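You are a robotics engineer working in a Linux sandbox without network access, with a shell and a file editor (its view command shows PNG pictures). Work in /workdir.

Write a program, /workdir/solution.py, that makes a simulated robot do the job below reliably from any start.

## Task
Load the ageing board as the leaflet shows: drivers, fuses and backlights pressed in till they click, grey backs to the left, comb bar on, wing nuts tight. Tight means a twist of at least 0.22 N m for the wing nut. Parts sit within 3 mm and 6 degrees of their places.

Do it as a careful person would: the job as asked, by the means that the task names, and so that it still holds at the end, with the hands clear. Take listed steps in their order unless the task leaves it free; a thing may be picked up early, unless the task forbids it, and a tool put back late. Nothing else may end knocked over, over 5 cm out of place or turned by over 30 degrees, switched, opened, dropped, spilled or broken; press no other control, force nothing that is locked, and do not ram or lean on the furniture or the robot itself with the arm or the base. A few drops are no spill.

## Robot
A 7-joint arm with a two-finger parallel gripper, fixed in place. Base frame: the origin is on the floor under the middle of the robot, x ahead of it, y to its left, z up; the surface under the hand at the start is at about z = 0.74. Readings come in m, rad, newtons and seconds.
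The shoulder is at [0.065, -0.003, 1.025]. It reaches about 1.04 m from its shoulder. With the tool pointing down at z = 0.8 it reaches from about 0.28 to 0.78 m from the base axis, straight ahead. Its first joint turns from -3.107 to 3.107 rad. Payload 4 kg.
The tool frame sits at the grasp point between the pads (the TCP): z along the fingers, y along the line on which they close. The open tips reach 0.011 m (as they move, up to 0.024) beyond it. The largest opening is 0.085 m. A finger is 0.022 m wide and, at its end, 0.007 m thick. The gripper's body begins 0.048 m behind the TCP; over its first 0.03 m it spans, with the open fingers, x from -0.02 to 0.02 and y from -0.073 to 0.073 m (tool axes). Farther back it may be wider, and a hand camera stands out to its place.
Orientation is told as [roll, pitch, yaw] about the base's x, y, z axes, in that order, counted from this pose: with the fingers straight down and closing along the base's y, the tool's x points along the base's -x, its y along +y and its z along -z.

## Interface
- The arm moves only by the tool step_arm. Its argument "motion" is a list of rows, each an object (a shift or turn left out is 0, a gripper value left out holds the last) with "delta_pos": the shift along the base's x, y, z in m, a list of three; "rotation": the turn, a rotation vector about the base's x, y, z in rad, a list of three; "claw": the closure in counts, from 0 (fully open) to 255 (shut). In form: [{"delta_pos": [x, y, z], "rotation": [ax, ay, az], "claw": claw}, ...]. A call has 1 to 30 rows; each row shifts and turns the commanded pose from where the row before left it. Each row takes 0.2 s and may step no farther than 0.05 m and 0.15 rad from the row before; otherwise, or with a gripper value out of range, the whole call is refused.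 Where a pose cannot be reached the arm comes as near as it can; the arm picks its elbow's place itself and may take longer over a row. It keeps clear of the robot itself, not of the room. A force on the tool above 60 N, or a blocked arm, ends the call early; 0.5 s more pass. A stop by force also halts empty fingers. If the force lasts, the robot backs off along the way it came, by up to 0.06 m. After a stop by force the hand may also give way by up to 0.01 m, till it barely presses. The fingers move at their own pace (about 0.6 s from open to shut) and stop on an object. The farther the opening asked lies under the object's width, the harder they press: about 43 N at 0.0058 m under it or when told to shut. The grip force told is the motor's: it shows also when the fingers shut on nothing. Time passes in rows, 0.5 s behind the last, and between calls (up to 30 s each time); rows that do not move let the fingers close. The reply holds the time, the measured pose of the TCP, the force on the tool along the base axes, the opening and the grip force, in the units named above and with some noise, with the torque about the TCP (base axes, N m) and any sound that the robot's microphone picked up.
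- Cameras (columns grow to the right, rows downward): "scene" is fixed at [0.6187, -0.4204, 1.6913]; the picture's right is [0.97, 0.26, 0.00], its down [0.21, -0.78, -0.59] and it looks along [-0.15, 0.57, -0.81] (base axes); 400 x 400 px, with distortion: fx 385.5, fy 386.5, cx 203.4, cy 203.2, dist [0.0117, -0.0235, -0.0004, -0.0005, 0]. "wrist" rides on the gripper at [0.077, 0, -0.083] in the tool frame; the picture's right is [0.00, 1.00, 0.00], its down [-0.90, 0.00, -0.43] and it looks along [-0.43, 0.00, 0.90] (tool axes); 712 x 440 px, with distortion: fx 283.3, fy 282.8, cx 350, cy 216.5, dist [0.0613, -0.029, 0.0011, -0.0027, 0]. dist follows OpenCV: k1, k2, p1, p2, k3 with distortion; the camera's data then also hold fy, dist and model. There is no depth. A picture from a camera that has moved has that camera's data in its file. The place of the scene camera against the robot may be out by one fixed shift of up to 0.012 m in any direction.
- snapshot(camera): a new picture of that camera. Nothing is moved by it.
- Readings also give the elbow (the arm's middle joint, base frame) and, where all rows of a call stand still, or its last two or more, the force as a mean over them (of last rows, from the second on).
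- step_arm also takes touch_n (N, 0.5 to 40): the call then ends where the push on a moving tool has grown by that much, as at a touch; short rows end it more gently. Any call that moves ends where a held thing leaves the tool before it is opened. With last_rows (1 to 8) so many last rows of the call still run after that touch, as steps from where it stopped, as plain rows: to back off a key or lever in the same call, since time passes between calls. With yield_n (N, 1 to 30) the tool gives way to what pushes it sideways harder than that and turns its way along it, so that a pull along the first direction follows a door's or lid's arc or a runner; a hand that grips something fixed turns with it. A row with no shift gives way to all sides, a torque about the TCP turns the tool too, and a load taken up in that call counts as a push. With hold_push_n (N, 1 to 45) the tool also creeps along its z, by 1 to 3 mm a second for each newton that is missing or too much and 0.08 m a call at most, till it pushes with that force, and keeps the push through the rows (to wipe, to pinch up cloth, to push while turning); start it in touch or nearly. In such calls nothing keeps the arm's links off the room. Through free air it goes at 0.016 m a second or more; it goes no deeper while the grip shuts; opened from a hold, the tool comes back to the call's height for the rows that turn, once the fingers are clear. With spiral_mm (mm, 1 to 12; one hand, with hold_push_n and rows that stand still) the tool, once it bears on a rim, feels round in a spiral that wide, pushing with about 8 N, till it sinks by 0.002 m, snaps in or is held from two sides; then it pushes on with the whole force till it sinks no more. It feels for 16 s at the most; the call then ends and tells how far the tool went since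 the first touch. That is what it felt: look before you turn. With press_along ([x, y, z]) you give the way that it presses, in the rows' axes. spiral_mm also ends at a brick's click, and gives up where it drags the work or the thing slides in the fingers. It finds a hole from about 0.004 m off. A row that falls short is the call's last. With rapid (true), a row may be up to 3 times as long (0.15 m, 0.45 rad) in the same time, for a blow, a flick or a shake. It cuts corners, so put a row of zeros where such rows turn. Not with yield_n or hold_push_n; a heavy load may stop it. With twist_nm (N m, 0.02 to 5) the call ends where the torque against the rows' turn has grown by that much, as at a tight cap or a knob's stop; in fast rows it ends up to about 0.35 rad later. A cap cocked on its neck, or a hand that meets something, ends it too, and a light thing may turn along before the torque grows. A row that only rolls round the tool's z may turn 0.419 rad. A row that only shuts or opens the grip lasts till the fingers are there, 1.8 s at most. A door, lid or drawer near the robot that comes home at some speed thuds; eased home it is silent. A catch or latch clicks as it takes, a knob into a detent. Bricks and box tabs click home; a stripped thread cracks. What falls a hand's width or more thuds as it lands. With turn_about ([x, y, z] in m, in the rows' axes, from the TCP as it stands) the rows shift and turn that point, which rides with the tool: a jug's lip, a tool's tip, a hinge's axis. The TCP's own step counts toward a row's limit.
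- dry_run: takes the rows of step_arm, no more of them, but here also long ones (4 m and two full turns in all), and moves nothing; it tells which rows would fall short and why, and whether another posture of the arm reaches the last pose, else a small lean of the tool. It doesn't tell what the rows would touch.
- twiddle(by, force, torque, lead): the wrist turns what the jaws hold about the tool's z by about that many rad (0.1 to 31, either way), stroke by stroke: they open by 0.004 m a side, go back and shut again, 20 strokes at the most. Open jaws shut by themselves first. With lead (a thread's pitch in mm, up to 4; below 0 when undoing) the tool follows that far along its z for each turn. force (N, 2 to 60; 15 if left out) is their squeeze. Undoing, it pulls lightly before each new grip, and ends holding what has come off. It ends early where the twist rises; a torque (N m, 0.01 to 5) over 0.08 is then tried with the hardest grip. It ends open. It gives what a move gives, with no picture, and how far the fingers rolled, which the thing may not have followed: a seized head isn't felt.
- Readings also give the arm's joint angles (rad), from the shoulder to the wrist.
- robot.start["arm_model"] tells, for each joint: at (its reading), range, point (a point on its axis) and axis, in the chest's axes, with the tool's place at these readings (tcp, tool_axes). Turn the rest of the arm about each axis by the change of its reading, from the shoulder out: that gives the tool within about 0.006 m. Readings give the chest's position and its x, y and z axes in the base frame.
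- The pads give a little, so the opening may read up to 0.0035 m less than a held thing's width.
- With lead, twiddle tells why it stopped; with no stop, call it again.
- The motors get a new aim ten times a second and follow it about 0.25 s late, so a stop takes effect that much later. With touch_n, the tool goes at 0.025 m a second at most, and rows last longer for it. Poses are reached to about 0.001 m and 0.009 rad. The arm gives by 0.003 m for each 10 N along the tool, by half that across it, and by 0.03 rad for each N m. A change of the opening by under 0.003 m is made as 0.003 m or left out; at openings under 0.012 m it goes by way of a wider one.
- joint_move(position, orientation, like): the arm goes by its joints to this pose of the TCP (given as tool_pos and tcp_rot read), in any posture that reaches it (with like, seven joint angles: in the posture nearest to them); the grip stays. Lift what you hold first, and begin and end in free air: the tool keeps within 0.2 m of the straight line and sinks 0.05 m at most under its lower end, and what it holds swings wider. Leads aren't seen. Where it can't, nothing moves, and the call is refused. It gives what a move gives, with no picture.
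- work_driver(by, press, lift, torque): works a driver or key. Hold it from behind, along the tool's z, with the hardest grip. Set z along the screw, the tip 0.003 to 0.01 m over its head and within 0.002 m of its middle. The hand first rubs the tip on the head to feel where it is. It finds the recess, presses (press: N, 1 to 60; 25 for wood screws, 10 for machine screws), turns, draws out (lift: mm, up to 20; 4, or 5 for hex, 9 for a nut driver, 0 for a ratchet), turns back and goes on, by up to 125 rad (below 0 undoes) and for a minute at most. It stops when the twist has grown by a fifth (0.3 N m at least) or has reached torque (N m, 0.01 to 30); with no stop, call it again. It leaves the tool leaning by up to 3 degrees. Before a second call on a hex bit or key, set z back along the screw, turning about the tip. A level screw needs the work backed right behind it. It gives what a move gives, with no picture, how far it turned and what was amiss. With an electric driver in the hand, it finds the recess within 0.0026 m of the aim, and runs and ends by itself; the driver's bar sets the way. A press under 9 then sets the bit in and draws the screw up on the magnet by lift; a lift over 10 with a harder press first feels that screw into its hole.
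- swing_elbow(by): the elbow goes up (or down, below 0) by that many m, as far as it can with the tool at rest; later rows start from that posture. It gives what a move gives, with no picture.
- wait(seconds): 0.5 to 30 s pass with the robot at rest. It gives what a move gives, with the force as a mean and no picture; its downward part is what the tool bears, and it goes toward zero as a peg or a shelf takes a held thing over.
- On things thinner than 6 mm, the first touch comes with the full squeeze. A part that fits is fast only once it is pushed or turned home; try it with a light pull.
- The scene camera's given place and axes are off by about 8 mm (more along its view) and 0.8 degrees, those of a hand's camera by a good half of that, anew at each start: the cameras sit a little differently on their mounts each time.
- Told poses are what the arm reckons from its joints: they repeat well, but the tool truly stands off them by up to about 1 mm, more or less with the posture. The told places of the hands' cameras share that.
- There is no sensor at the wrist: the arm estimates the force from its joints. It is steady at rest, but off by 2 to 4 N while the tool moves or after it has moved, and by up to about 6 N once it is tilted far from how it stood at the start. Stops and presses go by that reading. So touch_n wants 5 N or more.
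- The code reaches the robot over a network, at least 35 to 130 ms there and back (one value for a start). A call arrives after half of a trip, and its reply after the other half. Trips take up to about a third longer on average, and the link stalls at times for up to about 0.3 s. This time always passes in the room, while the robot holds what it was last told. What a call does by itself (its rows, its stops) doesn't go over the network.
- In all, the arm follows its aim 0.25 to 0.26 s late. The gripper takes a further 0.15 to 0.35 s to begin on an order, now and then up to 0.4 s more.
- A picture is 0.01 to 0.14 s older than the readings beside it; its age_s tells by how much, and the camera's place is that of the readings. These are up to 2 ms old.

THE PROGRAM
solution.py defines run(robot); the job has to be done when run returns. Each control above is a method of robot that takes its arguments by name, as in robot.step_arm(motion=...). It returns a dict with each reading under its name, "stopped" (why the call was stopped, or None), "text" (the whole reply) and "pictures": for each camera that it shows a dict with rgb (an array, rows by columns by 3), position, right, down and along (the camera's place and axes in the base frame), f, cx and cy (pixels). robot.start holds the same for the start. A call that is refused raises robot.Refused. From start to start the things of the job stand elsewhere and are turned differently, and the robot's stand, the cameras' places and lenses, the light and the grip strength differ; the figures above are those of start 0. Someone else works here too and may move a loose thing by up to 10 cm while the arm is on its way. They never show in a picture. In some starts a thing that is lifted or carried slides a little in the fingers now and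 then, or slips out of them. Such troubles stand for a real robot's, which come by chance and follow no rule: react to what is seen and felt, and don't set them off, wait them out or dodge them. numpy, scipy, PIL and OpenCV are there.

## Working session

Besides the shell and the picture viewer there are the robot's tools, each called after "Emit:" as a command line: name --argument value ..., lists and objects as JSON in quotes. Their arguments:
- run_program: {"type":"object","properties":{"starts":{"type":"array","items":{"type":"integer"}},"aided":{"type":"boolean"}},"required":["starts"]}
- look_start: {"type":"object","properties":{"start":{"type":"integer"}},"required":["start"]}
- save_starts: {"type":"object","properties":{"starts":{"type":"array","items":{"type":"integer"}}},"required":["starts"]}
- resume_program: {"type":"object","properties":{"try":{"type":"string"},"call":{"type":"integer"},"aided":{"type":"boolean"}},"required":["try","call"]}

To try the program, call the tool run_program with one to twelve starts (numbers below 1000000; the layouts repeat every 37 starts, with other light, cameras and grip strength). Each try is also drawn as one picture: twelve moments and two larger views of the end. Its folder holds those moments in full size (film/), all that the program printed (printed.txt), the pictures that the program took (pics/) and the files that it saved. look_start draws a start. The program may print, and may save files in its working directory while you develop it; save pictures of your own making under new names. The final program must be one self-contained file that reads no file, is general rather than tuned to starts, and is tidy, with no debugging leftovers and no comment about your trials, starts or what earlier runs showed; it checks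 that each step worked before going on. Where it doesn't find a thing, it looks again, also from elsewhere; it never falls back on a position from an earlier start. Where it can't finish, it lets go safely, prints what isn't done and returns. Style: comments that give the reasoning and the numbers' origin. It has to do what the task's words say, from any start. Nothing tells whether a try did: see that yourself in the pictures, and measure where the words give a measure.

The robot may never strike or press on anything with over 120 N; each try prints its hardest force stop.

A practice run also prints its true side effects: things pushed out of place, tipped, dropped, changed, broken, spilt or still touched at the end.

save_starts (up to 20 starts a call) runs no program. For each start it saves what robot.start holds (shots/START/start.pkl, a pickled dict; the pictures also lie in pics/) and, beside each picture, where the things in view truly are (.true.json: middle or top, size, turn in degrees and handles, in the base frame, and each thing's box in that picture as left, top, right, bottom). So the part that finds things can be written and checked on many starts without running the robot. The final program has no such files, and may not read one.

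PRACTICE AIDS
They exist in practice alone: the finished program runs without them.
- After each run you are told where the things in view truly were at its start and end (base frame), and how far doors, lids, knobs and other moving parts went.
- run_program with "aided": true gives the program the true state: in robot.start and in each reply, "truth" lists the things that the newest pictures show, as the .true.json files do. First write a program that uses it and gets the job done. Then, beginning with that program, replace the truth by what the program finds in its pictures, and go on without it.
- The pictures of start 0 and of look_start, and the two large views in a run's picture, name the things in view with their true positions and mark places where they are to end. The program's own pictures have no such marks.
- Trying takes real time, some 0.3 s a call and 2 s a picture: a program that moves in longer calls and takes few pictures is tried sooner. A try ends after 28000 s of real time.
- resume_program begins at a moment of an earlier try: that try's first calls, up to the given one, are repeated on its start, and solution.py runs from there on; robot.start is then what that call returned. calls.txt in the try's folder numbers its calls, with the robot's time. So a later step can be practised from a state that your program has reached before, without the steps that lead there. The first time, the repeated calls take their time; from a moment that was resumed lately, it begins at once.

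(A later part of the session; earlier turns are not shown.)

Emit:
run_program --starts '[296,297,298,299,300,301,302,303,304,305,306,307]'

```text
start 296: the program ran to its end; ended at 2242 s after 1061 calls; force stops 0; side effects: none; picture: runs/065_start296/film.png
truly, at the start (base frame, m): blue comb bar middle [0.437, 0.048, 0.747], turned -55.0 degrees; silver spacer tube middle [0.754, 0.097, 0.785], turned -45.0 degrees; silver spacer tube middle [0.811, 0.04, 0.785], turned -45.0 degrees; white plug-in backlight middle [0.282, 0.453, 0.786], turned -45.0 degrees; white plug-in backlight middle [0.291, 0.551, 0.786], turned -45.0 degrees; white plug-in backlight middle [0.277, 0.353, 0.786], turned -45.0 degrees; green plug-in backlight middle [0.185, 0.445, 0.786], turned -45.0 degrees; green plug-in backlight middle [0.383, 0.459, 0.786], turned -45.0 degrees; green plug-in backlight middle [0.236, 0.499, 0.786], turned -45.0 degrees; orange plug-in backlight middle [0.337, 0.505, 0.786], turned -45.0 degrees; orange plug-in backlight middle [0.33, 0.406, 0.786], turned -45.0 degrees; orange plug-in backlight middle [0.231, 0.399, 0.786], turned -45.0 degrees; green driver block middle [0.571, 0.034, 0.747], turned -110.0 degrees; orange driver block middle [0.818, -0.12, 0.747], turned 20.0 degrees; white driver block middle [0.709, 0.126, 0.75], turned -110.0 degrees; purple fuse middle [0.668, 0.032, 0.757], turned -45.0 degrees
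truly, at the end (base frame, m): blue comb bar middle [0.536, 0.253, 0.851], turned -45.0 degrees; silver spacer tube middle [0.437, 0.352, 0.803], turned -45.0 degrees; silver spacer tube middle [0.635, 0.154, 0.803], turned -45.0 degrees; white plug-in backlight middle [0.481, 0.308, 0.806], turned -45.0 degrees; white plug-in backlight middle [0.499, 0.29, 0.807], turned -45.0 degrees; white plug-in backlight middle [0.463, 0.327, 0.806], turned -45.0 degrees; green plug-in backlight middle [0.536, 0.253, 0.806], turned -45.0 degrees; green plug-in backlight middle [0.517, 0.271, 0.806], turned -45.0 degrees; green plug-in backlight middle [0.554, 0.235, 0.806], turned -45.0 degrees; orange plug-in backlight middle [0.609, 0.179, 0.806], turned -45.0 degrees; orange plug-in backlight middle [0.573, 0.216, 0.806], turned -45.0 degrees; orange plug-in backlight middle [0.591, 0.198, 0.806], turned -45.0 degrees; green driver block middle [0.484, 0.226, 0.779], turned -45.0 degrees; orange driver block middle [0.54, 0.17, 0.779], turned -45.0 degrees; white driver block middle [0.429, 0.281, 0.779], turned -45.0 degrees; purple fuse middle [0.455, 0.255, 0.775], turned -45.0 degrees
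The board is loaded.

start 297: the program ran to its end; ended at 1662 s after 843 calls; force stops 0; side effects: none; picture: runs/065_start297/film.png
truly, at the start (base frame, m): blue comb bar middle [0.385, 0.121, 0.747], turned -48.0 degrees; silver spacer tube middle [0.684, 0.168, 0.785], turned -45.0 degrees; silver spacer tube middle [0.74, 0.111, 0.785], turned -45.0 degrees; white plug-in backlight middle [0.211, 0.524, 0.786], turned -45.0 degrees; white plug-in backlight middle [0.22, 0.621, 0.786], turned -45.0 degrees; white plug-in backlight middle [0.206, 0.423, 0.786], turned -45.0 degrees; green plug-in backlight middle [0.114, 0.515, 0.786], turned -45.0 degrees; green plug-in backlight middle [0.312, 0.53, 0.786], turned -45.0 degrees; green plug-in backlight middle [0.165, 0.57, 0.786], turned -45.0 degrees; orange plug-in backlight middle [0.266, 0.575, 0.786], turned -45.0 degrees; orange plug-in backlight middle [0.259, 0.476, 0.786], turned -45.0 degrees; orange plug-in backlight middle [0.16, 0.469, 0.786], turned -45.0 degrees; green driver block middle [0.644, 0.266, 0.747], turned -66.0 degrees; orange driver block middle [0.409, 0.184, 0.747], turned -173.0 degrees; white driver block middle [0.494, 0.113, 0.747], turned -144.0 degrees; wing nut middle [0.564, 0.052, 0.752], turned -49.0 degrees
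truly, at the end (base frame, m): blue comb bar middle [0.466, 0.324, 0.851], turned -45.0 degrees; silver spacer tube middle [0.366, 0.423, 0.803], turned -46.0 degrees; silver spacer tube middle [0.564, 0.225, 0.803], turned -75.0 degrees; white plug-in backlight middle [0.41, 0.379, 0.806], turned -45.0 degrees; white plug-in backlight middle [0.428, 0.36, 0.806], turned -45.0 degrees; white plug-in backlight middle [0.392, 0.398, 0.806], turned -45.0 degrees; green plug-in backlight middle [0.465, 0.323, 0.806], turned -45.0 degrees; green plug-in backlight middle [0.446, 0.342, 0.806], turned -45.0 degrees; green plug-in backlight middle [0.483, 0.305, 0.806], turned -45.0 degrees; orange plug-in backlight middle [0.539, 0.25, 0.806], turned -45.0 degrees; orange plug-in backlight middle [0.502, 0.287, 0.806], turned -45.0 degrees; orange plug-in backlight middle [0.52, 0.268, 0.806], turned -45.0 degrees; green driver block middle [0.414, 0.296, 0.779], turned -45.0 degrees; orange driver block middle [0.469, 0.241, 0.779], turned -45.0 degrees; white driver block middle [0.359, 0.351, 0.779], turned 134.0 degrees; purple fuse middle [0.384, 0.326, 0.775], turned 135.0 degrees
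The board is loaded.

start 298: the program ran to its end; ended at 1623 s after 799 calls; force stops 0; side effects: none; picture: runs/065_start298/film.png
truly, at the start (base frame, m): blue comb bar middle [0.328, -0.122, 0.747], turned 92.0 degrees; silver spacer tube middle [0.552, -0.315, 0.785], turned -90.0 degrees; silver spacer tube middle [0.552, -0.395, 0.785], turned -90.0 degrees; white plug-in backlight middle [0.47, 0.271, 0.786], turned -90.0 degrees; white plug-in backlight middle [0.545, 0.334, 0.786], turned -90.0 degrees; white plug-in backlight middle [0.395, 0.204, 0.786], turned -90.0 degrees; green plug-in backlight middle [0.395, 0.334, 0.786], turned -90.0 degrees; green plug-in backlight middle [0.545, 0.204, 0.786], turned -90.0 degrees; green plug-in backlight middle [0.47, 0.336, 0.786], turned -90.0 degrees; orange plug-in backlight middle [0.545, 0.269, 0.786], turned -90.0 degrees; orange plug-in backlight middle [0.47, 0.204, 0.786], turned -90.0 degrees; orange plug-in backlight middle [0.395, 0.269, 0.786], turned -90.0 degrees; green driver block middle [0.726, -0.416, 0.747], turned -96.0 degrees; orange driver block middle [0.317, -0.383, 0.747], turned 127.0 degrees; white driver block middle [0.406, -0.193, 0.747], turned -127.0 degrees; purple fuse middle [0.445, -0.3, 0.757], turned -90.0 degrees
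truly, at the end (base frame, m): blue comb bar middle [0.508, -0.05, 0.851], turned 90.0 degrees; silver spacer tube middle [0.508, 0.09, 0.803], turned -91.0 degrees; silver spacer tube middle [0.508, -0.189, 0.803], turned -120.0 degrees; white plug-in backlight middle [0.508, 0.028, 0.807], turned -90.0 degrees; white plug-in backlight middle [0.508, 0.002, 0.806], turned -90.0 degrees; white plug-in backlight middle [0.508, 0.054, 0.806], turned -90.0 degrees; green plug-in backlight middle [0.508, -0.05, 0.806], turned -90.0 degrees; green plug-in backlight middle [0.508, -0.024, 0.806], turned -90.0 degrees; green plug-in backlight middle [0.508, -0.076, 0.807], turned -90.0 degrees; orange plug-in backlight middle [0.508, -0.154, 0.806], turned -90.0 degrees; orange plug-in backlight middle [0.508, -0.102, 0.806], turned -90.0 degrees; orange plug-in backlight middle [0.508, -0.128, 0.806], turned -90.0 degrees; green driver block middle [0.452, -0.033, 0.779], turned -90.0 degrees; orange driver block middle [0.452, -0.111, 0.779], turned -90.0 degrees; white driver block middle [0.452, 0.045, 0.779], turned 90.0 degrees; purple fuse middle [0.452, 0.009, 0.775], turned 90.0 degrees
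The board is loaded.

start 299: the program ran to its end; ended at 1811 s after 862 calls; force stops 0; side effects: none; picture: runs/065_start299/film.png
truly, at the start (base frame, m): blue comb bar middle [0.364, 0.146, 0.747], turned -49.0 degrees; silver spacer tube middle [0.754, 0.097, 0.785], turned -45.0 degrees; silver spacer tube middle [0.811, 0.04, 0.785], turned -45.0 degrees; white plug-in backlight middle [0.282, 0.453, 0.786], turned -45.0 degrees; white plug-in backlight middle [0.291, 0.551, 0.786], turned -45.0 degrees; white plug-in backlight middle [0.277, 0.353, 0.786], turned -45.0 degrees; green plug-in backlight middle [0.185, 0.445, 0.786], turned -45.0 degrees; green plug-in backlight middle [0.383, 0.459, 0.786], turned -45.0 degrees; green plug-in backlight middle [0.236, 0.499, 0.786], turned -45.0 degrees; orange plug-in backlight middle [0.337, 0.505, 0.786], turned -45.0 degrees; orange plug-in backlight middle [0.33, 0.406, 0.786], turned -45.0 degrees; orange plug-in backlight middle [0.231, 0.399, 0.786], turned -45.0 degrees; green driver block middle [0.77, -0.082, 0.75], turned 106.0 degrees; orange driver block middle [0.646, -0.135, 0.747], turned 59.0 degrees; white driver block middle [0.713, 0.206, 0.747], turned -147.0 degrees; purple fuse middle [0.668, 0.032, 0.757], turned -45.0 degrees
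truly, at the end (base frame, m): blue comb bar middle [0.536, 0.254, 0.851], turned -45.0 degrees; silver spacer tube middle [0.437, 0.352, 0.803], turned -45.0 degrees; silver spacer tube middle [0.635, 0.154, 0.803], turned -45.0 degrees; white plug-in backlight middle [0.481, 0.309, 0.806], turned -45.0 degrees; white plug-in backlight middle [0.499, 0.29, 0.806], turned -45.0 degrees; white plug-in backlight middle [0.462, 0.326, 0.806], turned -45.0 degrees; green plug-in backlight middle [0.536, 0.253, 0.806], turned -45.0 degrees; green plug-in backlight middle [0.517, 0.271, 0.806], turned -45.0 degrees; green plug-in backlight middle [0.554, 0.235, 0.806], turned -45.0 degrees; orange plug-in backlight middle [0.609, 0.179, 0.806], turned -45.0 degrees; orange plug-in backlight middle [0.573, 0.216, 0.807], turned -45.0 degrees; orange plug-in backlight middle [0.591, 0.198, 0.806], turned -45.0 degrees; green driver block middle [0.484, 0.226, 0.779], turned -45.0 degrees; orange driver block middle [0.54, 0.17, 0.779], turned -45.0 degrees; white driver block middle [0.429, 0.281, 0.779], turned 135.0 degrees; purple fuse middle [0.455, 0.255, 0.775], turned -45.0 degrees
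The board is loaded.

start 300: the program ran to its end; ended at 2095 s after 997 calls; force stops 0; side effects: none; picture: runs/065_start300/film.png
truly, at the start (base frame, m): blue comb bar middle [0.362, 0.11, 0.747], turned 136.0 degrees; silver spacer tube middle [0.684, 0.168, 0.785], turned -45.0 degrees; silver spacer tube middle [0.74, 0.111, 0.785], turned -45.0 degrees; white plug-in backlight middle [0.211, 0.524, 0.786], turned -45.0 degrees; white plug-in backlight middle [0.22, 0.621, 0.786], turned -45.0 degrees; white plug-in backlight middle [0.206, 0.423, 0.786], turned -45.0 degrees; green plug-in backlight middle [0.114, 0.515, 0.786], turned -45.0 degrees; green plug-in backlight middle [0.312, 0.529, 0.786], turned -45.0 degrees; green plug-in backlight middle [0.165, 0.57, 0.786], turned -45.0 degrees; orange plug-in backlight middle [0.266, 0.575, 0.786], turned -45.0 degrees; orange plug-in backlight middle [0.259, 0.476, 0.786], turned -45.0 degrees; orange plug-in backlight middle [0.16, 0.469, 0.786], turned -45.0 degrees; green driver block middle [0.79, -0.014, 0.747], turned 101.0 degrees; orange driver block middle [0.833, 0.164, 0.747], turned 159.0 degrees; white driver block middle [0.569, 0.015, 0.75], turned -106.0 degrees; purple fuse middle [0.597, 0.102, 0.757], turned -45.0 degrees
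truly, at the end (base frame, m): blue comb bar middle [0.466, 0.324, 0.851], turned 135.0 degrees; silver spacer tube middle [0.367, 0.422, 0.803], turned -46.0 degrees; silver spacer tube middle [0.564, 0.225, 0.803], turned -75.0 degrees; white plug-in backlight middle [0.41, 0.379, 0.807], turned -45.0 degrees; white plug-in backlight middle [0.428, 0.36, 0.806], turned -45.0 degrees; white plug-in backlight middle [0.392, 0.397, 0.807], turned -44.0 degrees; green plug-in backlight middle [0.465, 0.323, 0.806], turned -45.0 degrees; green plug-in backlight middle [0.447, 0.342, 0.806], turned -45.0 degrees; green plug-in backlight middle [0.483, 0.305, 0.806], turned -45.0 degrees; orange plug-in backlight middle [0.539, 0.25, 0.806], turned -45.0 degrees; orange plug-in backlight middle [0.502, 0.286, 0.806], turned -45.0 degrees; orange plug-in backlight middle [0.52, 0.268, 0.806], turned -45.0 degrees; green driver block middle [0.414, 0.296, 0.779], turned -45.0 degrees; orange driver block middle [0.469, 0.241, 0.779], turned -45.0 degrees; white driver block middle [0.359, 0.351, 0.779], turned 135.0 degrees; purple fuse middle [0.384, 0.326, 0.775], turned 135.0 degrees
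The board is loaded.

start 301: the program ran to its end; ended at 1843 s after 925 calls; force stops 0; side effects: none; picture: runs/065_start301/film.png
truly, at the start (base frame, m): blue comb bar middle [0.336, 0.186, 0.747], turned -51.0 degrees; silver spacer tube middle [0.719, 0.132, 0.785], turned -45.0 degrees; silver spacer tube middle [0.776, 0.076, 0.785], turned -45.0 degrees; white plug-in backlight middle [0.247, 0.489, 0.786], turned -45.0 degrees; white plug-in backlight middle [0.255, 0.586, 0.786], turned -45.0 degrees; white plug-in backlight middle [0.241, 0.388, 0.786], turned -45.0 degrees; green plug-in backlight middle [0.149, 0.48, 0.786], turned -45.0 degrees; green plug-in backlight middle [0.347, 0.494, 0.786], turned -45.0 degrees; green plug-in backlight middle [0.201, 0.535, 0.786], turned -45.0 degrees; orange plug-in backlight middle [0.301, 0.54, 0.786], turned -45.0 degrees; orange plug-in backlight middle [0.294, 0.441, 0.786], turned -45.0 degrees; orange plug-in backlight middle [0.195, 0.434, 0.786], turned -45.0 degrees; green driver block middle [0.335, 0.291, 0.747], turned 34.0 degrees; orange driver block middle [0.809, 0.176, 0.747], turned 167.0 degrees; white driver block middle [0.804, -0.032, 0.747], turned -36.0 degrees; purple fuse middle [0.633, 0.067, 0.757], turned -45.0 degrees
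truly, at the end (base frame, m): blue comb bar middle [0.501, 0.288, 0.851], turned -45.0 degrees; silver spacer tube middle [0.402, 0.387, 0.803], turned -40.0 degrees; silver spacer tube middle [0.6, 0.19, 0.803], turned -84.0 degrees; white plug-in backlight middle [0.445, 0.343, 0.806], turned -45.0 degrees; white plug-in backlight middle [0.464, 0.325, 0.806], turned -45.0 degrees; white plug-in backlight middle [0.427, 0.362, 0.806], turned -45.0 degrees; green plug-in backlight middle [0.5, 0.288, 0.807], turned -45.0 degrees; green plug-in backlight middle [0.482, 0.307, 0.806], turned -45.0 degrees; green plug-in backlight middle [0.519, 0.27, 0.806], turned -45.0 degrees; orange plug-in backlight middle [0.574, 0.215, 0.807], turned -45.0 degrees; orange plug-in backlight middle [0.538, 0.252, 0.806], turned -45.0 degrees; orange plug-in backlight middle [0.556, 0.233, 0.806], turned -45.0 degrees; green driver block middle [0.449, 0.261, 0.779], turned -45.0 degrees; orange driver block middle [0.504, 0.206, 0.779], turned -45.0 degrees; white driver block middle [0.394, 0.316, 0.779], turned 135.0 degrees; purple fuse middle [0.419, 0.291, 0.775], turned 135.0 degrees
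The board is loaded.

start 302: the program ran to its end; ended at 1652 s after 827 calls; force stops 0; side effects: none; picture: runs/065_start302/film.png
truly, at the start (base frame, m): blue comb bar middle [0.344, -0.072, 0.747], turned -74.0 degrees; silver spacer tube middle [0.552, -0.365, 0.785], turned -90.0 degrees; silver spacer tube middle [0.552, -0.445, 0.785], turned -90.0 degrees; white plug-in backlight middle [0.47, 0.221, 0.786], turned -90.0 degrees; white plug-in backlight middle [0.545, 0.284, 0.786], turned -90.0 degrees; white plug-in backlight middle [0.395, 0.154, 0.786], turned -90.0 degrees; green plug-in backlight middle [0.395, 0.284, 0.786], turned -90.0 degrees; green plug-in backlight middle [0.545, 0.154, 0.786], turned -90.0 degrees; green plug-in backlight middle [0.47, 0.286, 0.786], turned -90.0 degrees; orange plug-in backlight middle [0.545, 0.219, 0.786], turned -90.0 degrees; orange plug-in backlight middle [0.47, 0.154, 0.786], turned -90.0 degrees; orange plug-in backlight middle [0.395, 0.219, 0.786], turned -90.0 degrees; green driver block middle [0.506, -0.323, 0.751], turned -161.0 degrees; orange driver block middle [0.609, -0.234, 0.747], turned -172.0 degrees; white driver block middle [0.287, -0.398, 0.747], turned 8.0 degrees; purple fuse middle [0.445, -0.35, 0.757], turned -90.0 degrees
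truly, at the end (base frame, m): blue comb bar middle [0.508, -0.1, 0.851], turned -90.0 degrees; silver spacer tube middle [0.508, 0.04, 0.803], turned -91.0 degrees; silver spacer tube middle [0.508, -0.24, 0.803], turned -120.0 degrees; white plug-in backlight middle [0.508, -0.022, 0.806], turned -90.0 degrees; white plug-in backlight middle [0.508, -0.048, 0.806], turned -90.0 degrees; white plug-in backlight middle [0.507, 0.004, 0.806], turned -90.0 degrees; green plug-in backlight middle [0.508, -0.1, 0.806], turned -90.0 degrees; green plug-in backlight middle [0.508, -0.074, 0.806], turned -90.0 degrees; green plug-in backlight middle [0.508, -0.126, 0.806], turned -90.0 degrees; orange plug-in backlight middle [0.508, -0.204, 0.806], turned -90.0 degrees; orange plug-in backlight middle [0.508, -0.152, 0.807], turned -90.0 degrees; orange plug-in backlight middle [0.508, -0.178, 0.806], turned -90.0 degrees; green driver block middle [0.452, -0.083, 0.779], turned -90.0 degrees; orange driver block middle [0.452, -0.161, 0.779], turned -90.0 degrees; white driver block middle [0.452, -0.005, 0.779], turned 90.0 degrees; purple fuse middle [0.452, -0.041, 0.775], turned -90.0 degrees
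The board is loaded.

start 303: the program ran to its end; ended at 3248 s after 1329 calls; force stops 0; side effects: none; picture: runs/065_start303/film.png
truly, at the start (base frame, m): blue comb bar middle [0.422, 0.124, 0.747], turned 140.0 degrees; silver spacer tube middle [0.79, 0.062, 0.785], turned -45.0 degrees; silver spacer tube middle [0.846, 0.005, 0.785], turned -45.0 degrees; white plug-in backlight middle [0.317, 0.418, 0.786], turned -45.0 degrees; white plug-in backlight middle [0.326, 0.515, 0.786], turned -45.0 degrees; white plug-in backlight middle [0.312, 0.317, 0.786], turned -45.0 degrees; green plug-in backlight middle [0.22, 0.409, 0.786], turned -45.0 degrees; green plug-in backlight middle [0.418, 0.423, 0.786], turned -45.0 degrees; green plug-in backlight middle [0.271, 0.464, 0.786], turned -45.0 degrees; orange plug-in backlight middle [0.372, 0.469, 0.786], turned -45.0 degrees; orange plug-in backlight middle [0.365, 0.37, 0.786], turned -45.0 degrees; orange plug-in backlight middle [0.266, 0.363, 0.786], turned -45.0 degrees; green driver block middle [0.682, -0.154, 0.747], turned 26.0 degrees; orange driver block middle [0.556, -0.022, 0.747], turned -18.0 degrees; white driver block middle [0.568, 0.057, 0.747], turned -40.0 degrees; purple fuse middle [0.703, -0.004, 0.757], turned -45.0 degrees
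truly, at the end (base frame, m): blue comb bar middle [0.422, 0.124, 0.747], turned 140.0 degrees; silver spacer tube middle [0.79, 0.062, 0.785], turned -45.0 degrees; silver spacer tube middle [0.846, 0.005, 0.785], turned -45.0 degrees; white plug-in backlight middle [0.317, 0.418, 0.786], turned -45.0 degrees; white plug-in backlight middle [0.326, 0.515, 0.786], turned -45.0 degrees; white plug-in backlight middle [0.312, 0.317, 0.786], turned -45.0 degrees; green plug-in backlight middle [0.22, 0.409, 0.786], turned -45.0 degrees; green plug-in backlight middle [0.418, 0.423, 0.786], turned -45.0 degrees; green plug-in backlight middle [0.271, 0.464, 0.786], turned -45.0 degrees; orange plug-in backlight middle [0.372, 0.469, 0.786], turned -45.0 degrees; orange plug-in backlight middle [0.365, 0.37, 0.786], turned -45.0 degrees; orange plug-in backlight middle [0.266, 0.363, 0.786], turned -45.0 degrees; green driver block middle [0.633, -0.108, 0.747], turned -16.0 degrees; orange driver block middle [0.642, -0.103, 0.761], turned -9.0 degrees; purple fuse middle [0.703, -0.004, 0.757], turned -45.0 degrees; purple fuse middle [0.742, -0.043, 0.757], turned -45.0 degrees
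Stopped: the white driver could not be fitted.
Not done: white driver, green driver, orange driver, fuse of the white zone, fuse of the green zone, fuse of the orange zone, white backlight 1, white backlight 2, white backlight 3, green backlight 1, green backlight 2, green backlight 3, orange backlight 1, orange backlight 2, orange backlight 3, left spacer tube, right spacer tube, comb bar, left wing nut, right wing nut

start 304: the program ran to its end; ended at 1667 s after 836 calls; force stops 0; side effects: none; picture: runs/065_start304/film.png
truly, at the start (base frame, m): blue comb bar middle [0.359, 0.2, 0.747], turned -45.0 degrees; silver spacer tube middle [0.719, 0.203, 0.785], turned -45.0 degrees; silver spacer tube middle [0.776, 0.146, 0.785], turned -45.0 degrees; white plug-in backlight middle [0.247, 0.559, 0.786], turned -45.0 degrees; white plug-in backlight middle [0.255, 0.657, 0.786], turned -45.0 degrees; white plug-in backlight middle [0.241, 0.459, 0.786], turned -45.0 degrees; green plug-in backlight middle [0.149, 0.551, 0.786], turned -45.0 degrees; green plug-in backlight middle [0.347, 0.565, 0.786], turned -45.0 degrees; green plug-in backlight middle [0.201, 0.605, 0.786], turned -45.0 degrees; orange plug-in backlight middle [0.301, 0.611, 0.786], turned -45.0 degrees; orange plug-in backlight middle [0.294, 0.512, 0.786], turned -45.0 degrees; orange plug-in backlight middle [0.195, 0.505, 0.786], turned -45.0 degrees; green driver block middle [0.773, 0.276, 0.747], turned -67.0 degrees; orange driver block middle [0.586, 0.138, 0.751], turned 166.0 degrees; white driver block middle [0.438, 0.187, 0.747], turned -149.0 degrees; purple fuse middle [0.633, 0.138, 0.757], turned -45.0 degrees
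truly, at the end (base frame, m): blue comb bar middle [0.501, 0.359, 0.851], turned -45.0 degrees; silver spacer tube middle [0.402, 0.458, 0.803], turned -45.0 degrees; silver spacer tube middle [0.6, 0.261, 0.803], turned -75.0 degrees; white plug-in backlight middle [0.445, 0.414, 0.806], turned -45.0 degrees; white plug-in backlight middle [0.464, 0.396, 0.806], turned -45.0 degrees; white plug-in backlight middle [0.427, 0.433, 0.807], turned -46.0 degrees; green plug-in backlight middle [0.5, 0.359, 0.806], turned -45.0 degrees; green plug-in backlight middle [0.482, 0.377, 0.807], turned -45.0 degrees; green plug-in backlight middle [0.519, 0.341, 0.806], turned -45.0 degrees; orange plug-in backlight middle [0.574, 0.286, 0.806], turned -45.0 degrees; orange plug-in backlight middle [0.537, 0.322, 0.806], turned -45.0 degrees; orange plug-in backlight middle [0.555, 0.304, 0.806], turned -45.0 degrees; green driver block middle [0.449, 0.332, 0.779], turned -45.0 degrees; orange driver block middle [0.504, 0.276, 0.779], turned -45.0 degrees; white driver block middle [0.394, 0.387, 0.779], turned 135.0 degrees; purple fuse middle [0.419, 0.361, 0.775], turned 135.0 degrees
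The board is loaded.

start 305: the program ran to its end; ended at 1749 s after 866 calls; force stops 0; side effects: none; picture: runs/065_start305/film.png
truly, at the start (base frame, m): blue comb bar middle [0.445, 0.093, 0.747], turned 134.0 degrees; silver spacer tube middle [0.79, 0.062, 0.785], turned -45.0 degrees; silver spacer tube middle [0.846, 0.005, 0.785], turned -45.0 degrees; white plug-in backlight middle [0.317, 0.418, 0.786], turned -45.0 degrees; white plug-in backlight middle [0.326, 0.515, 0.786], turned -45.0 degrees; white plug-in backlight middle [0.312, 0.317, 0.786], turned -45.0 degrees; green plug-in backlight middle [0.22, 0.409, 0.786], turned -45.0 degrees; green plug-in backlight middle [0.418, 0.423, 0.786], turned -45.0 degrees; green plug-in backlight middle [0.271, 0.464, 0.786], turned -45.0 degrees; orange plug-in backlight middle [0.372, 0.469, 0.786], turned -45.0 degrees; orange plug-in backlight middle [0.365, 0.37, 0.786], turned -45.0 degrees; orange plug-in backlight middle [0.266, 0.363, 0.786], turned -45.0 degrees; green driver block middle [0.884, -0.164, 0.747], turned -17.0 degrees; orange driver block middle [0.616, 0.004, 0.747], turned -34.0 degrees; white driver block middle [0.75, 0.228, 0.747], turned 96.0 degrees; wing nut middle [0.684, -0.118, 0.748], turned 60.0 degrees
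truly, at the end (base frame, m): blue comb bar middle [0.572, 0.218, 0.851], turned 135.0 degrees; silver spacer tube middle [0.671, 0.119, 0.803], turned 45.0 degrees; white plug-in backlight middle [0.516, 0.272, 0.806], turned -45.0 degrees; white plug-in backlight middle [0.534, 0.254, 0.806], turned -45.0 degrees; white plug-in backlight middle [0.497, 0.291, 0.807], turned -45.0 degrees; green plug-in backlight middle [0.571, 0.218, 0.807], turned -45.0 degrees; green plug-in backlight middle [0.553, 0.236, 0.806], turned -45.0 degrees; green plug-in backlight middle [0.589, 0.199, 0.806], turned -45.0 degrees; orange plug-in backlight middle [0.645, 0.144, 0.807], turned -45.0 degrees; orange plug-in backlight middle [0.608, 0.18, 0.806], turned -45.0 degrees; orange plug-in backlight middle [0.626, 0.162, 0.806], turned -45.0 degrees; green driver block middle [0.52, 0.19, 0.779], turned -45.0 degrees; orange driver block middle [0.575, 0.135, 0.779], turned -45.0 degrees; white driver block middle [0.465, 0.245, 0.779], turned -45.0 degrees; purple fuse middle [0.49, 0.22, 0.775], turned -45.0 degrees; purple fuse middle [0.545, 0.165, 0.775], turned -45.0 degrees
The board is loaded.

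start 306: the program ran to its end; ended at 2576 s after 1192 calls; force stops 0; side effects: none; picture: runs/065_start306/film.png
truly, at the start (base frame, m): blue comb bar middle [0.432, 0.06, 0.747], turned -44.0 degrees; silver spacer tube middle [0.719, 0.132, 0.785], turned -45.0 degrees; silver spacer tube middle [0.776, 0.076, 0.785], turned -45.0 degrees; white plug-in backlight middle [0.247, 0.489, 0.786], turned -45.0 degrees; white plug-in backlight middle [0.255, 0.586, 0.786], turned -45.0 degrees; white plug-in backlight middle [0.241, 0.388, 0.786], turned -45.0 degrees; green plug-in backlight middle [0.149, 0.48, 0.786], turned -45.0 degrees; green plug-in backlight middle [0.347, 0.494, 0.786], turned -45.0 degrees; green plug-in backlight middle [0.201, 0.535, 0.786], turned -45.0 degrees; orange plug-in backlight middle [0.301, 0.54, 0.786], turned -45.0 degrees; orange plug-in backlight middle [0.294, 0.441, 0.786], turned -45.0 degrees; orange plug-in backlight middle [0.195, 0.434, 0.786], turned -45.0 degrees; green driver block middle [0.775, -0.002, 0.75], turned 115.0 degrees; orange driver block middle [0.57, 0.324, 0.747], turned -82.0 degrees; white driver block middle [0.731, 0.061, 0.751], turned 21.0 degrees; purple fuse middle [0.633, 0.067, 0.757], turned -45.0 degrees
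truly, at the end (base frame, m): blue comb bar middle [0.501, 0.288, 0.851], turned -45.0 degrees; silver spacer tube middle [0.402, 0.387, 0.803], turned -45.0 degrees; silver spacer tube middle [0.6, 0.19, 0.803], turned -75.0 degrees; white plug-in backlight middle [0.445, 0.343, 0.806], turned -45.0 degrees; white plug-in backlight middle [0.464, 0.325, 0.807], turned -45.0 degrees; white plug-in backlight middle [0.427, 0.362, 0.807], turned -45.0 degrees; green plug-in backlight middle [0.501, 0.288, 0.807], turned -45.0 degrees; green plug-in backlight middle [0.482, 0.307, 0.807], turned -45.0 degrees; green plug-in backlight middle [0.519, 0.27, 0.806], turned -45.0 degrees; orange plug-in backlight middle [0.574, 0.215, 0.806], turned -45.0 degrees; orange plug-in backlight middle [0.537, 0.251, 0.806], turned -45.0 degrees; orange plug-in backlight middle [0.556, 0.233, 0.806], turned -45.0 degrees; green driver block middle [0.449, 0.261, 0.779], turned -45.0 degrees; orange driver block middle [0.504, 0.206, 0.779], turned -45.0 degrees; white driver block middle [0.394, 0.316, 0.779], turned 135.0 degrees; purple fuse middle [0.419, 0.291, 0.775], turned -45.0 degrees
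The board is loaded.

start 307: the program ran to its end; ended at 1701 s after 838 calls; force stops 0; side effects: none; picture: runs/065_start307/film.png
truly, at the start (base frame, m): blue comb bar middle [0.345, 0.233, 0.747], turned -50.0 degrees; silver spacer tube middle [0.684, 0.168, 0.785], turned -45.0 degrees; silver spacer tube middle [0.74, 0.111, 0.785], turned -45.0 degrees; white plug-in backlight middle [0.211, 0.524, 0.786], turned -45.0 degrees; white plug-in backlight middle [0.22, 0.621, 0.786], turned -45.0 degrees; white plug-in backlight middle [0.206, 0.423, 0.786], turned -45.0 degrees; green plug-in backlight middle [0.114, 0.515, 0.786], turned -45.0 degrees; green plug-in backlight middle [0.312, 0.53, 0.786], turned -45.0 degrees; green plug-in backlight middle [0.165, 0.57, 0.786], turned -45.0 degrees; orange plug-in backlight middle [0.266, 0.575, 0.786], turned -45.0 degrees; orange plug-in backlight middle [0.259, 0.476, 0.786], turned -45.0 degrees; orange plug-in backlight middle [0.16, 0.469, 0.786], turned -45.0 degrees; green driver block middle [0.712, -0.074, 0.747], turned -103.0 degrees; orange driver block middle [0.754, 0.061, 0.751], turned -54.0 degrees; white driver block middle [0.663, 0.338, 0.747], turned 96.0 degrees; purple fuse middle [0.636, 0.063, 0.757], turned -45.0 degrees
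truly, at the end (base frame, m): blue comb bar middle [0.466, 0.324, 0.851], turned -45.0 degrees; silver spacer tube middle [0.564, 0.225, 0.803], turned -75.0 degrees; white plug-in backlight middle [0.41, 0.379, 0.807], turned -45.0 degrees; white plug-in backlight middle [0.428, 0.36, 0.806], turned -45.0 degrees; white plug-in backlight middle [0.391, 0.397, 0.806], turned -45.0 degrees; green plug-in backlight middle [0.465, 0.324, 0.807], turned -45.0 degrees; green plug-in backlight middle [0.447, 0.342, 0.806], turned -45.0 degrees; green plug-in backlight middle [0.484, 0.306, 0.806], turned -45.0 degrees; orange plug-in backlight middle [0.539, 0.25, 0.806], turned -45.0 degrees; orange plug-in backlight middle [0.502, 0.287, 0.806], turned -45.0 degrees; orange plug-in backlight middle [0.52, 0.269, 0.807], turned -45.0 degrees; green driver block middle [0.414, 0.296, 0.779], turned -45.0 degrees; orange driver block middle [0.469, 0.241, 0.779], turned -45.0 degrees; white driver block middle [0.359, 0.351, 0.779], turned -45.0 degrees; purple fuse middle [0.384, 0.326, 0.775], turned 135.0 degrees; purple fuse middle [0.439, 0.271, 0.776], turned -45.0 degrees
The board is loaded.
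```

```bash
cd /workdir; python sm.py 065 | cut -c1-330; grep -E "^(CAL|FEEL|SURVEY)" runs/065_start303/log.txt | cut -c1-260
```

```text
## 065_start296 t 2242 unwinds 0 forcestops 0 
  orange card 1 #415: (w3 d10.9 -0>-0H) slip#422 x0.95 (w38 d3.9 -15>10s) slip#442 x0.93 (w38 d2.4 0>-0s) x0.99 (w38 d1.7 65>-25s) (w3 d10.9 -5>-5H) 
  left wing nut #617: (w38 d6.7 -20>42s) x0.79 (w38 d10.7 0>-0H) !is not on its stud#663 x0.48 x0.40 x x x0.83 (w38 d6.0 -42r50>-15s) x0.81 (w38 d10.7 0>-0H) 
  right wing nut #857: (w37 d3.1 0>-0s) x0.89 (w37 d3.2 0>64s) slip#886 x0.83 NOPLAN SHOVE x0.79 (w37 d3.5 0>1s) x0.81 (w37 d3.6 -0>63s) x0.80 (w38 d10.7 -0>-0H) 
## 065_start297 t 1662 unwinds 0 forcestops 0 
## 065_start298 t 1623 unwinds 0 forcestops 0 
  left wing nut #539: NOPLAN SHOVE x0.79 (w38 d6.8 -0>-1s) x0.80 (w38 d4.3 55>-38s) x0.76 (w38 d10.7 -0>-0H) 
## 065_start299 t 1811 unwinds 0 forcestops 0 
  white driver #98: (w24 d10.8 5>5s) x0.90 (w30 d4.2 55>-35s) !is not in the fingers as i#141 x0.96 (w30 d5.0 65>-26s) x0.90 (w14 d11.0 50>-40H) 
  comb bar #590: (w24 d5.7 -10>-10H) slip#600 x0.81 (w24 d6.2 -5>-5H) 
## 065_start300 t 2095 unwinds 0 forcestops 0 
  green card 1 #385: (w3 d10.9 -0>-0H) slip#391 x0.96 (w3 d10.9 -0r-5>-0H) 
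  left wing nut #590: (w38 d7.6 -15>47s) x0.78 (w38 d10.7 -0>-0H) slip#624 x0.36 x0.39 x x x0.73 (w38 d4.0 40>-19s) x0.85 (w38 d4.3 -40>54s) x0.84 (w38 d10.7 -0>-0H) 
  right wing nut #854: (w38 d6.2 -35>27s) x0.85 (w38 d10.7 0>-0H) slip#893 x0.87 (w38 d10.7 0>-0H) 
## 065_start301 t 1843 unwinds 0 forcestops 0 
  white driver #95: (w24 d9.9 20>20s) slip#102 x0.96 (w30 d4.6 50>-40s) x0.91 (w14 d11.0 50>-40H) 
  orange driver #213: (w30 d5.3 15>15s) x0.95 (w24 d9.2 60>-30H) slip#249 x0.91 (w24 d10.1 22r28>-14H) 
  fuse white zone #284: (w5 d9.2 -5>-5H) slip#292 x0.79 (w19 d4.0 5>5s) x0.85 (w19 d3.1 55>-35s) (w5 d10.0 -0>0H) 
  orange card 2 #542: (w3 d10.9 0>0H) slip#548 x0.95 (w3 d10.6 5r-5>5H) 
  right wing nut #782: NOPLAN SHOVE x0.89 (w37 d3.4 0>63s) x0.86 (w38 d10.7 -0>0H) 
## 065_start302 t 1652 unwinds 0 forcestops 0 
  right wing nut #667: NOPLAN SHOVE x0.81 (w37 d3.3 -30>33s) slip#693 x0.88 (w38 d4.4 -40>54s) x0.78 (w38 d10.7 -0>-0H) 
## 065_start303 t 3247 unwinds 0 forcestops 0 
  white driver #88: (w22 d3.6 15>15s) !is not in the fingers as i#95 x0.91 (w24 d10.8 5>5s) x0.87 (w30 d5.0 65>-25s) x0.86 (w14 d11.0 50>-40H) miss miss miss !does not go in#201 slip#205 x0.85 (w14 d11.0 65>-25s) x0.89 (w14 d11.0 50>-40H) slip#250 x0.79 (w14 d11.0 60>-29s) !something keeps the finger#272 x0.83 ...FAILED
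  green driver #419: (w24 d10.7 -5>-5s) !is not where it was#424 x0.80 (w24 d10.6 5>5s) slip#439 x0.87 (w24 d9.4 65>-25H) !is not where it was#454 x0.91 (w24 d9.2 60>-30H) !is not where it was#467 x0.91 (w24 d9.2 60>-30H) !is not where it was#480 x0.88 (w24 d7.7 65>-25H) SHOVE x0.92 (w24 d7.9 -0>-0s) !is not in the fingers as i#
  orange driver #580: (w30 d6.6 0>0s) !is not in the fingers as i#586 x0.90 (w24 d10.7 5>5s) x0.56 x0.47 x0.45 x0.50 FAILED 
  white driver #727: x0.84 (w14 d11.0 50>-40s) x0.84 (w14 d11.0 50>-39H) !is not where it was#769 x0.81 (w14 d9.2 45>-44H) !is not where it was#782 x0.86 (w14 d10.9 50>-39H) !is not where it was#795 x0.82 (w14 d8.9 45>-44H) !is not where it was#808 x0.86 (w14 d10.9 45>-44H) !is not where it was#820 x0.79 (w14 d10.7 50>-40H) SHOV
  green driver #988: x0.38 x0.42 x0.37 x0.32 x0.34 x0.36 x0.45 x0.38 x0.46 x0.48 x x0.45 x0.43 x x0.34 x FAILED 
  orange driver #1216: x0.61 x0.48 x0.52 x0.48 FAILED 
## 065_start304 t 1667 unwinds 0 forcestops 0 
  orange card 1 #430: (w3 d10.9 0>-0H) slip#436 x0.93 (w38 d10.6 -10>-14H) 
## 065_start305 t 1749 unwinds 0 forcestops 0 
  orange card 1 #447: (w3 d10.9 0>-0H) slip#453 x0.93 (w38 d9.5 -15>-12H) 
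  right wing nut #713: (w38 d3.6 -10>52s) SHOVE x0.82 NOPLAN SHOVE x0.85 NOPLAN SHOVE x0.77 (w38 d8.8 -0>-0H) 
## 065_start306 t 2576 unwinds 0 forcestops 0 
  orange card 1 #446: (w3 d10.9 -0>-0H) slip#454 x0.94 NOPLAN SHOVE x0.97 (w38 d1.9 15>15s) !there is no clear way for #493 x0.91 (w38 d1.9 15>15s) !there is no clear way for #516 x0.93 (w38 d1.8 15>15s) !there is no clear way for #539 x0.92 (w38 d1.9 15>15s) !there is no clear way for #561 x0.87 (w38 d1.9 15>15s) SHOVE x0.86 (w
  left wing nut #774: (w38 d1.9 10>-21s) SHOVE x0.76 (w37 d3.2 -30>34s) !is not in the fingers as i#793 x0.77 (w37 d3.9 -0>63s) x0.79 (w38 d10.7 0>-0H) 
  right wing nut #941: (w38 d2.3 -10>52s) SHOVE x0.81 (w37 d2.6 -15>-16s) SHOVE x0.88 (w37 d3.3 -10>65s) !is not in the fingers as i#973 x0.84 (w38 d6.0 -5>-5s) x0.89 (w38 d2.7 50>-44s) !is not in the fingers as i#1012 x0.84 NOPLAN SHOVE x0.79 (w38 d1.6 -0r16>63s) !is not in the fingers as i#1047 x0.78 (w37 d4.2 -0>64s) x0.79 ..
## 065_start307 t 1701 unwinds 0 forcestops 0 
CAL mount [ 1.1  7.  -1.5] [-0.1  0.2 -0.3] board [559.1 207.8 770.2] [-44.8   0.2  -0.2] (0.8s)
FEEL False 770.2 (0.1s)
SURVEY ['[305.1 -13.4 -16.1] [ 0.1 -0.2  0.1]', '[-320.3  -19.9  -17.4] [-0.4 -0.2  0.1]', '[-74.2 137.3 -21.9] [ 2.5 -0.2  0.1]'] specks 780 cards ['w', 'o', 'g', 'o', 'w', 'o', 'g', 'g', 'w'] (6.5s)
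```

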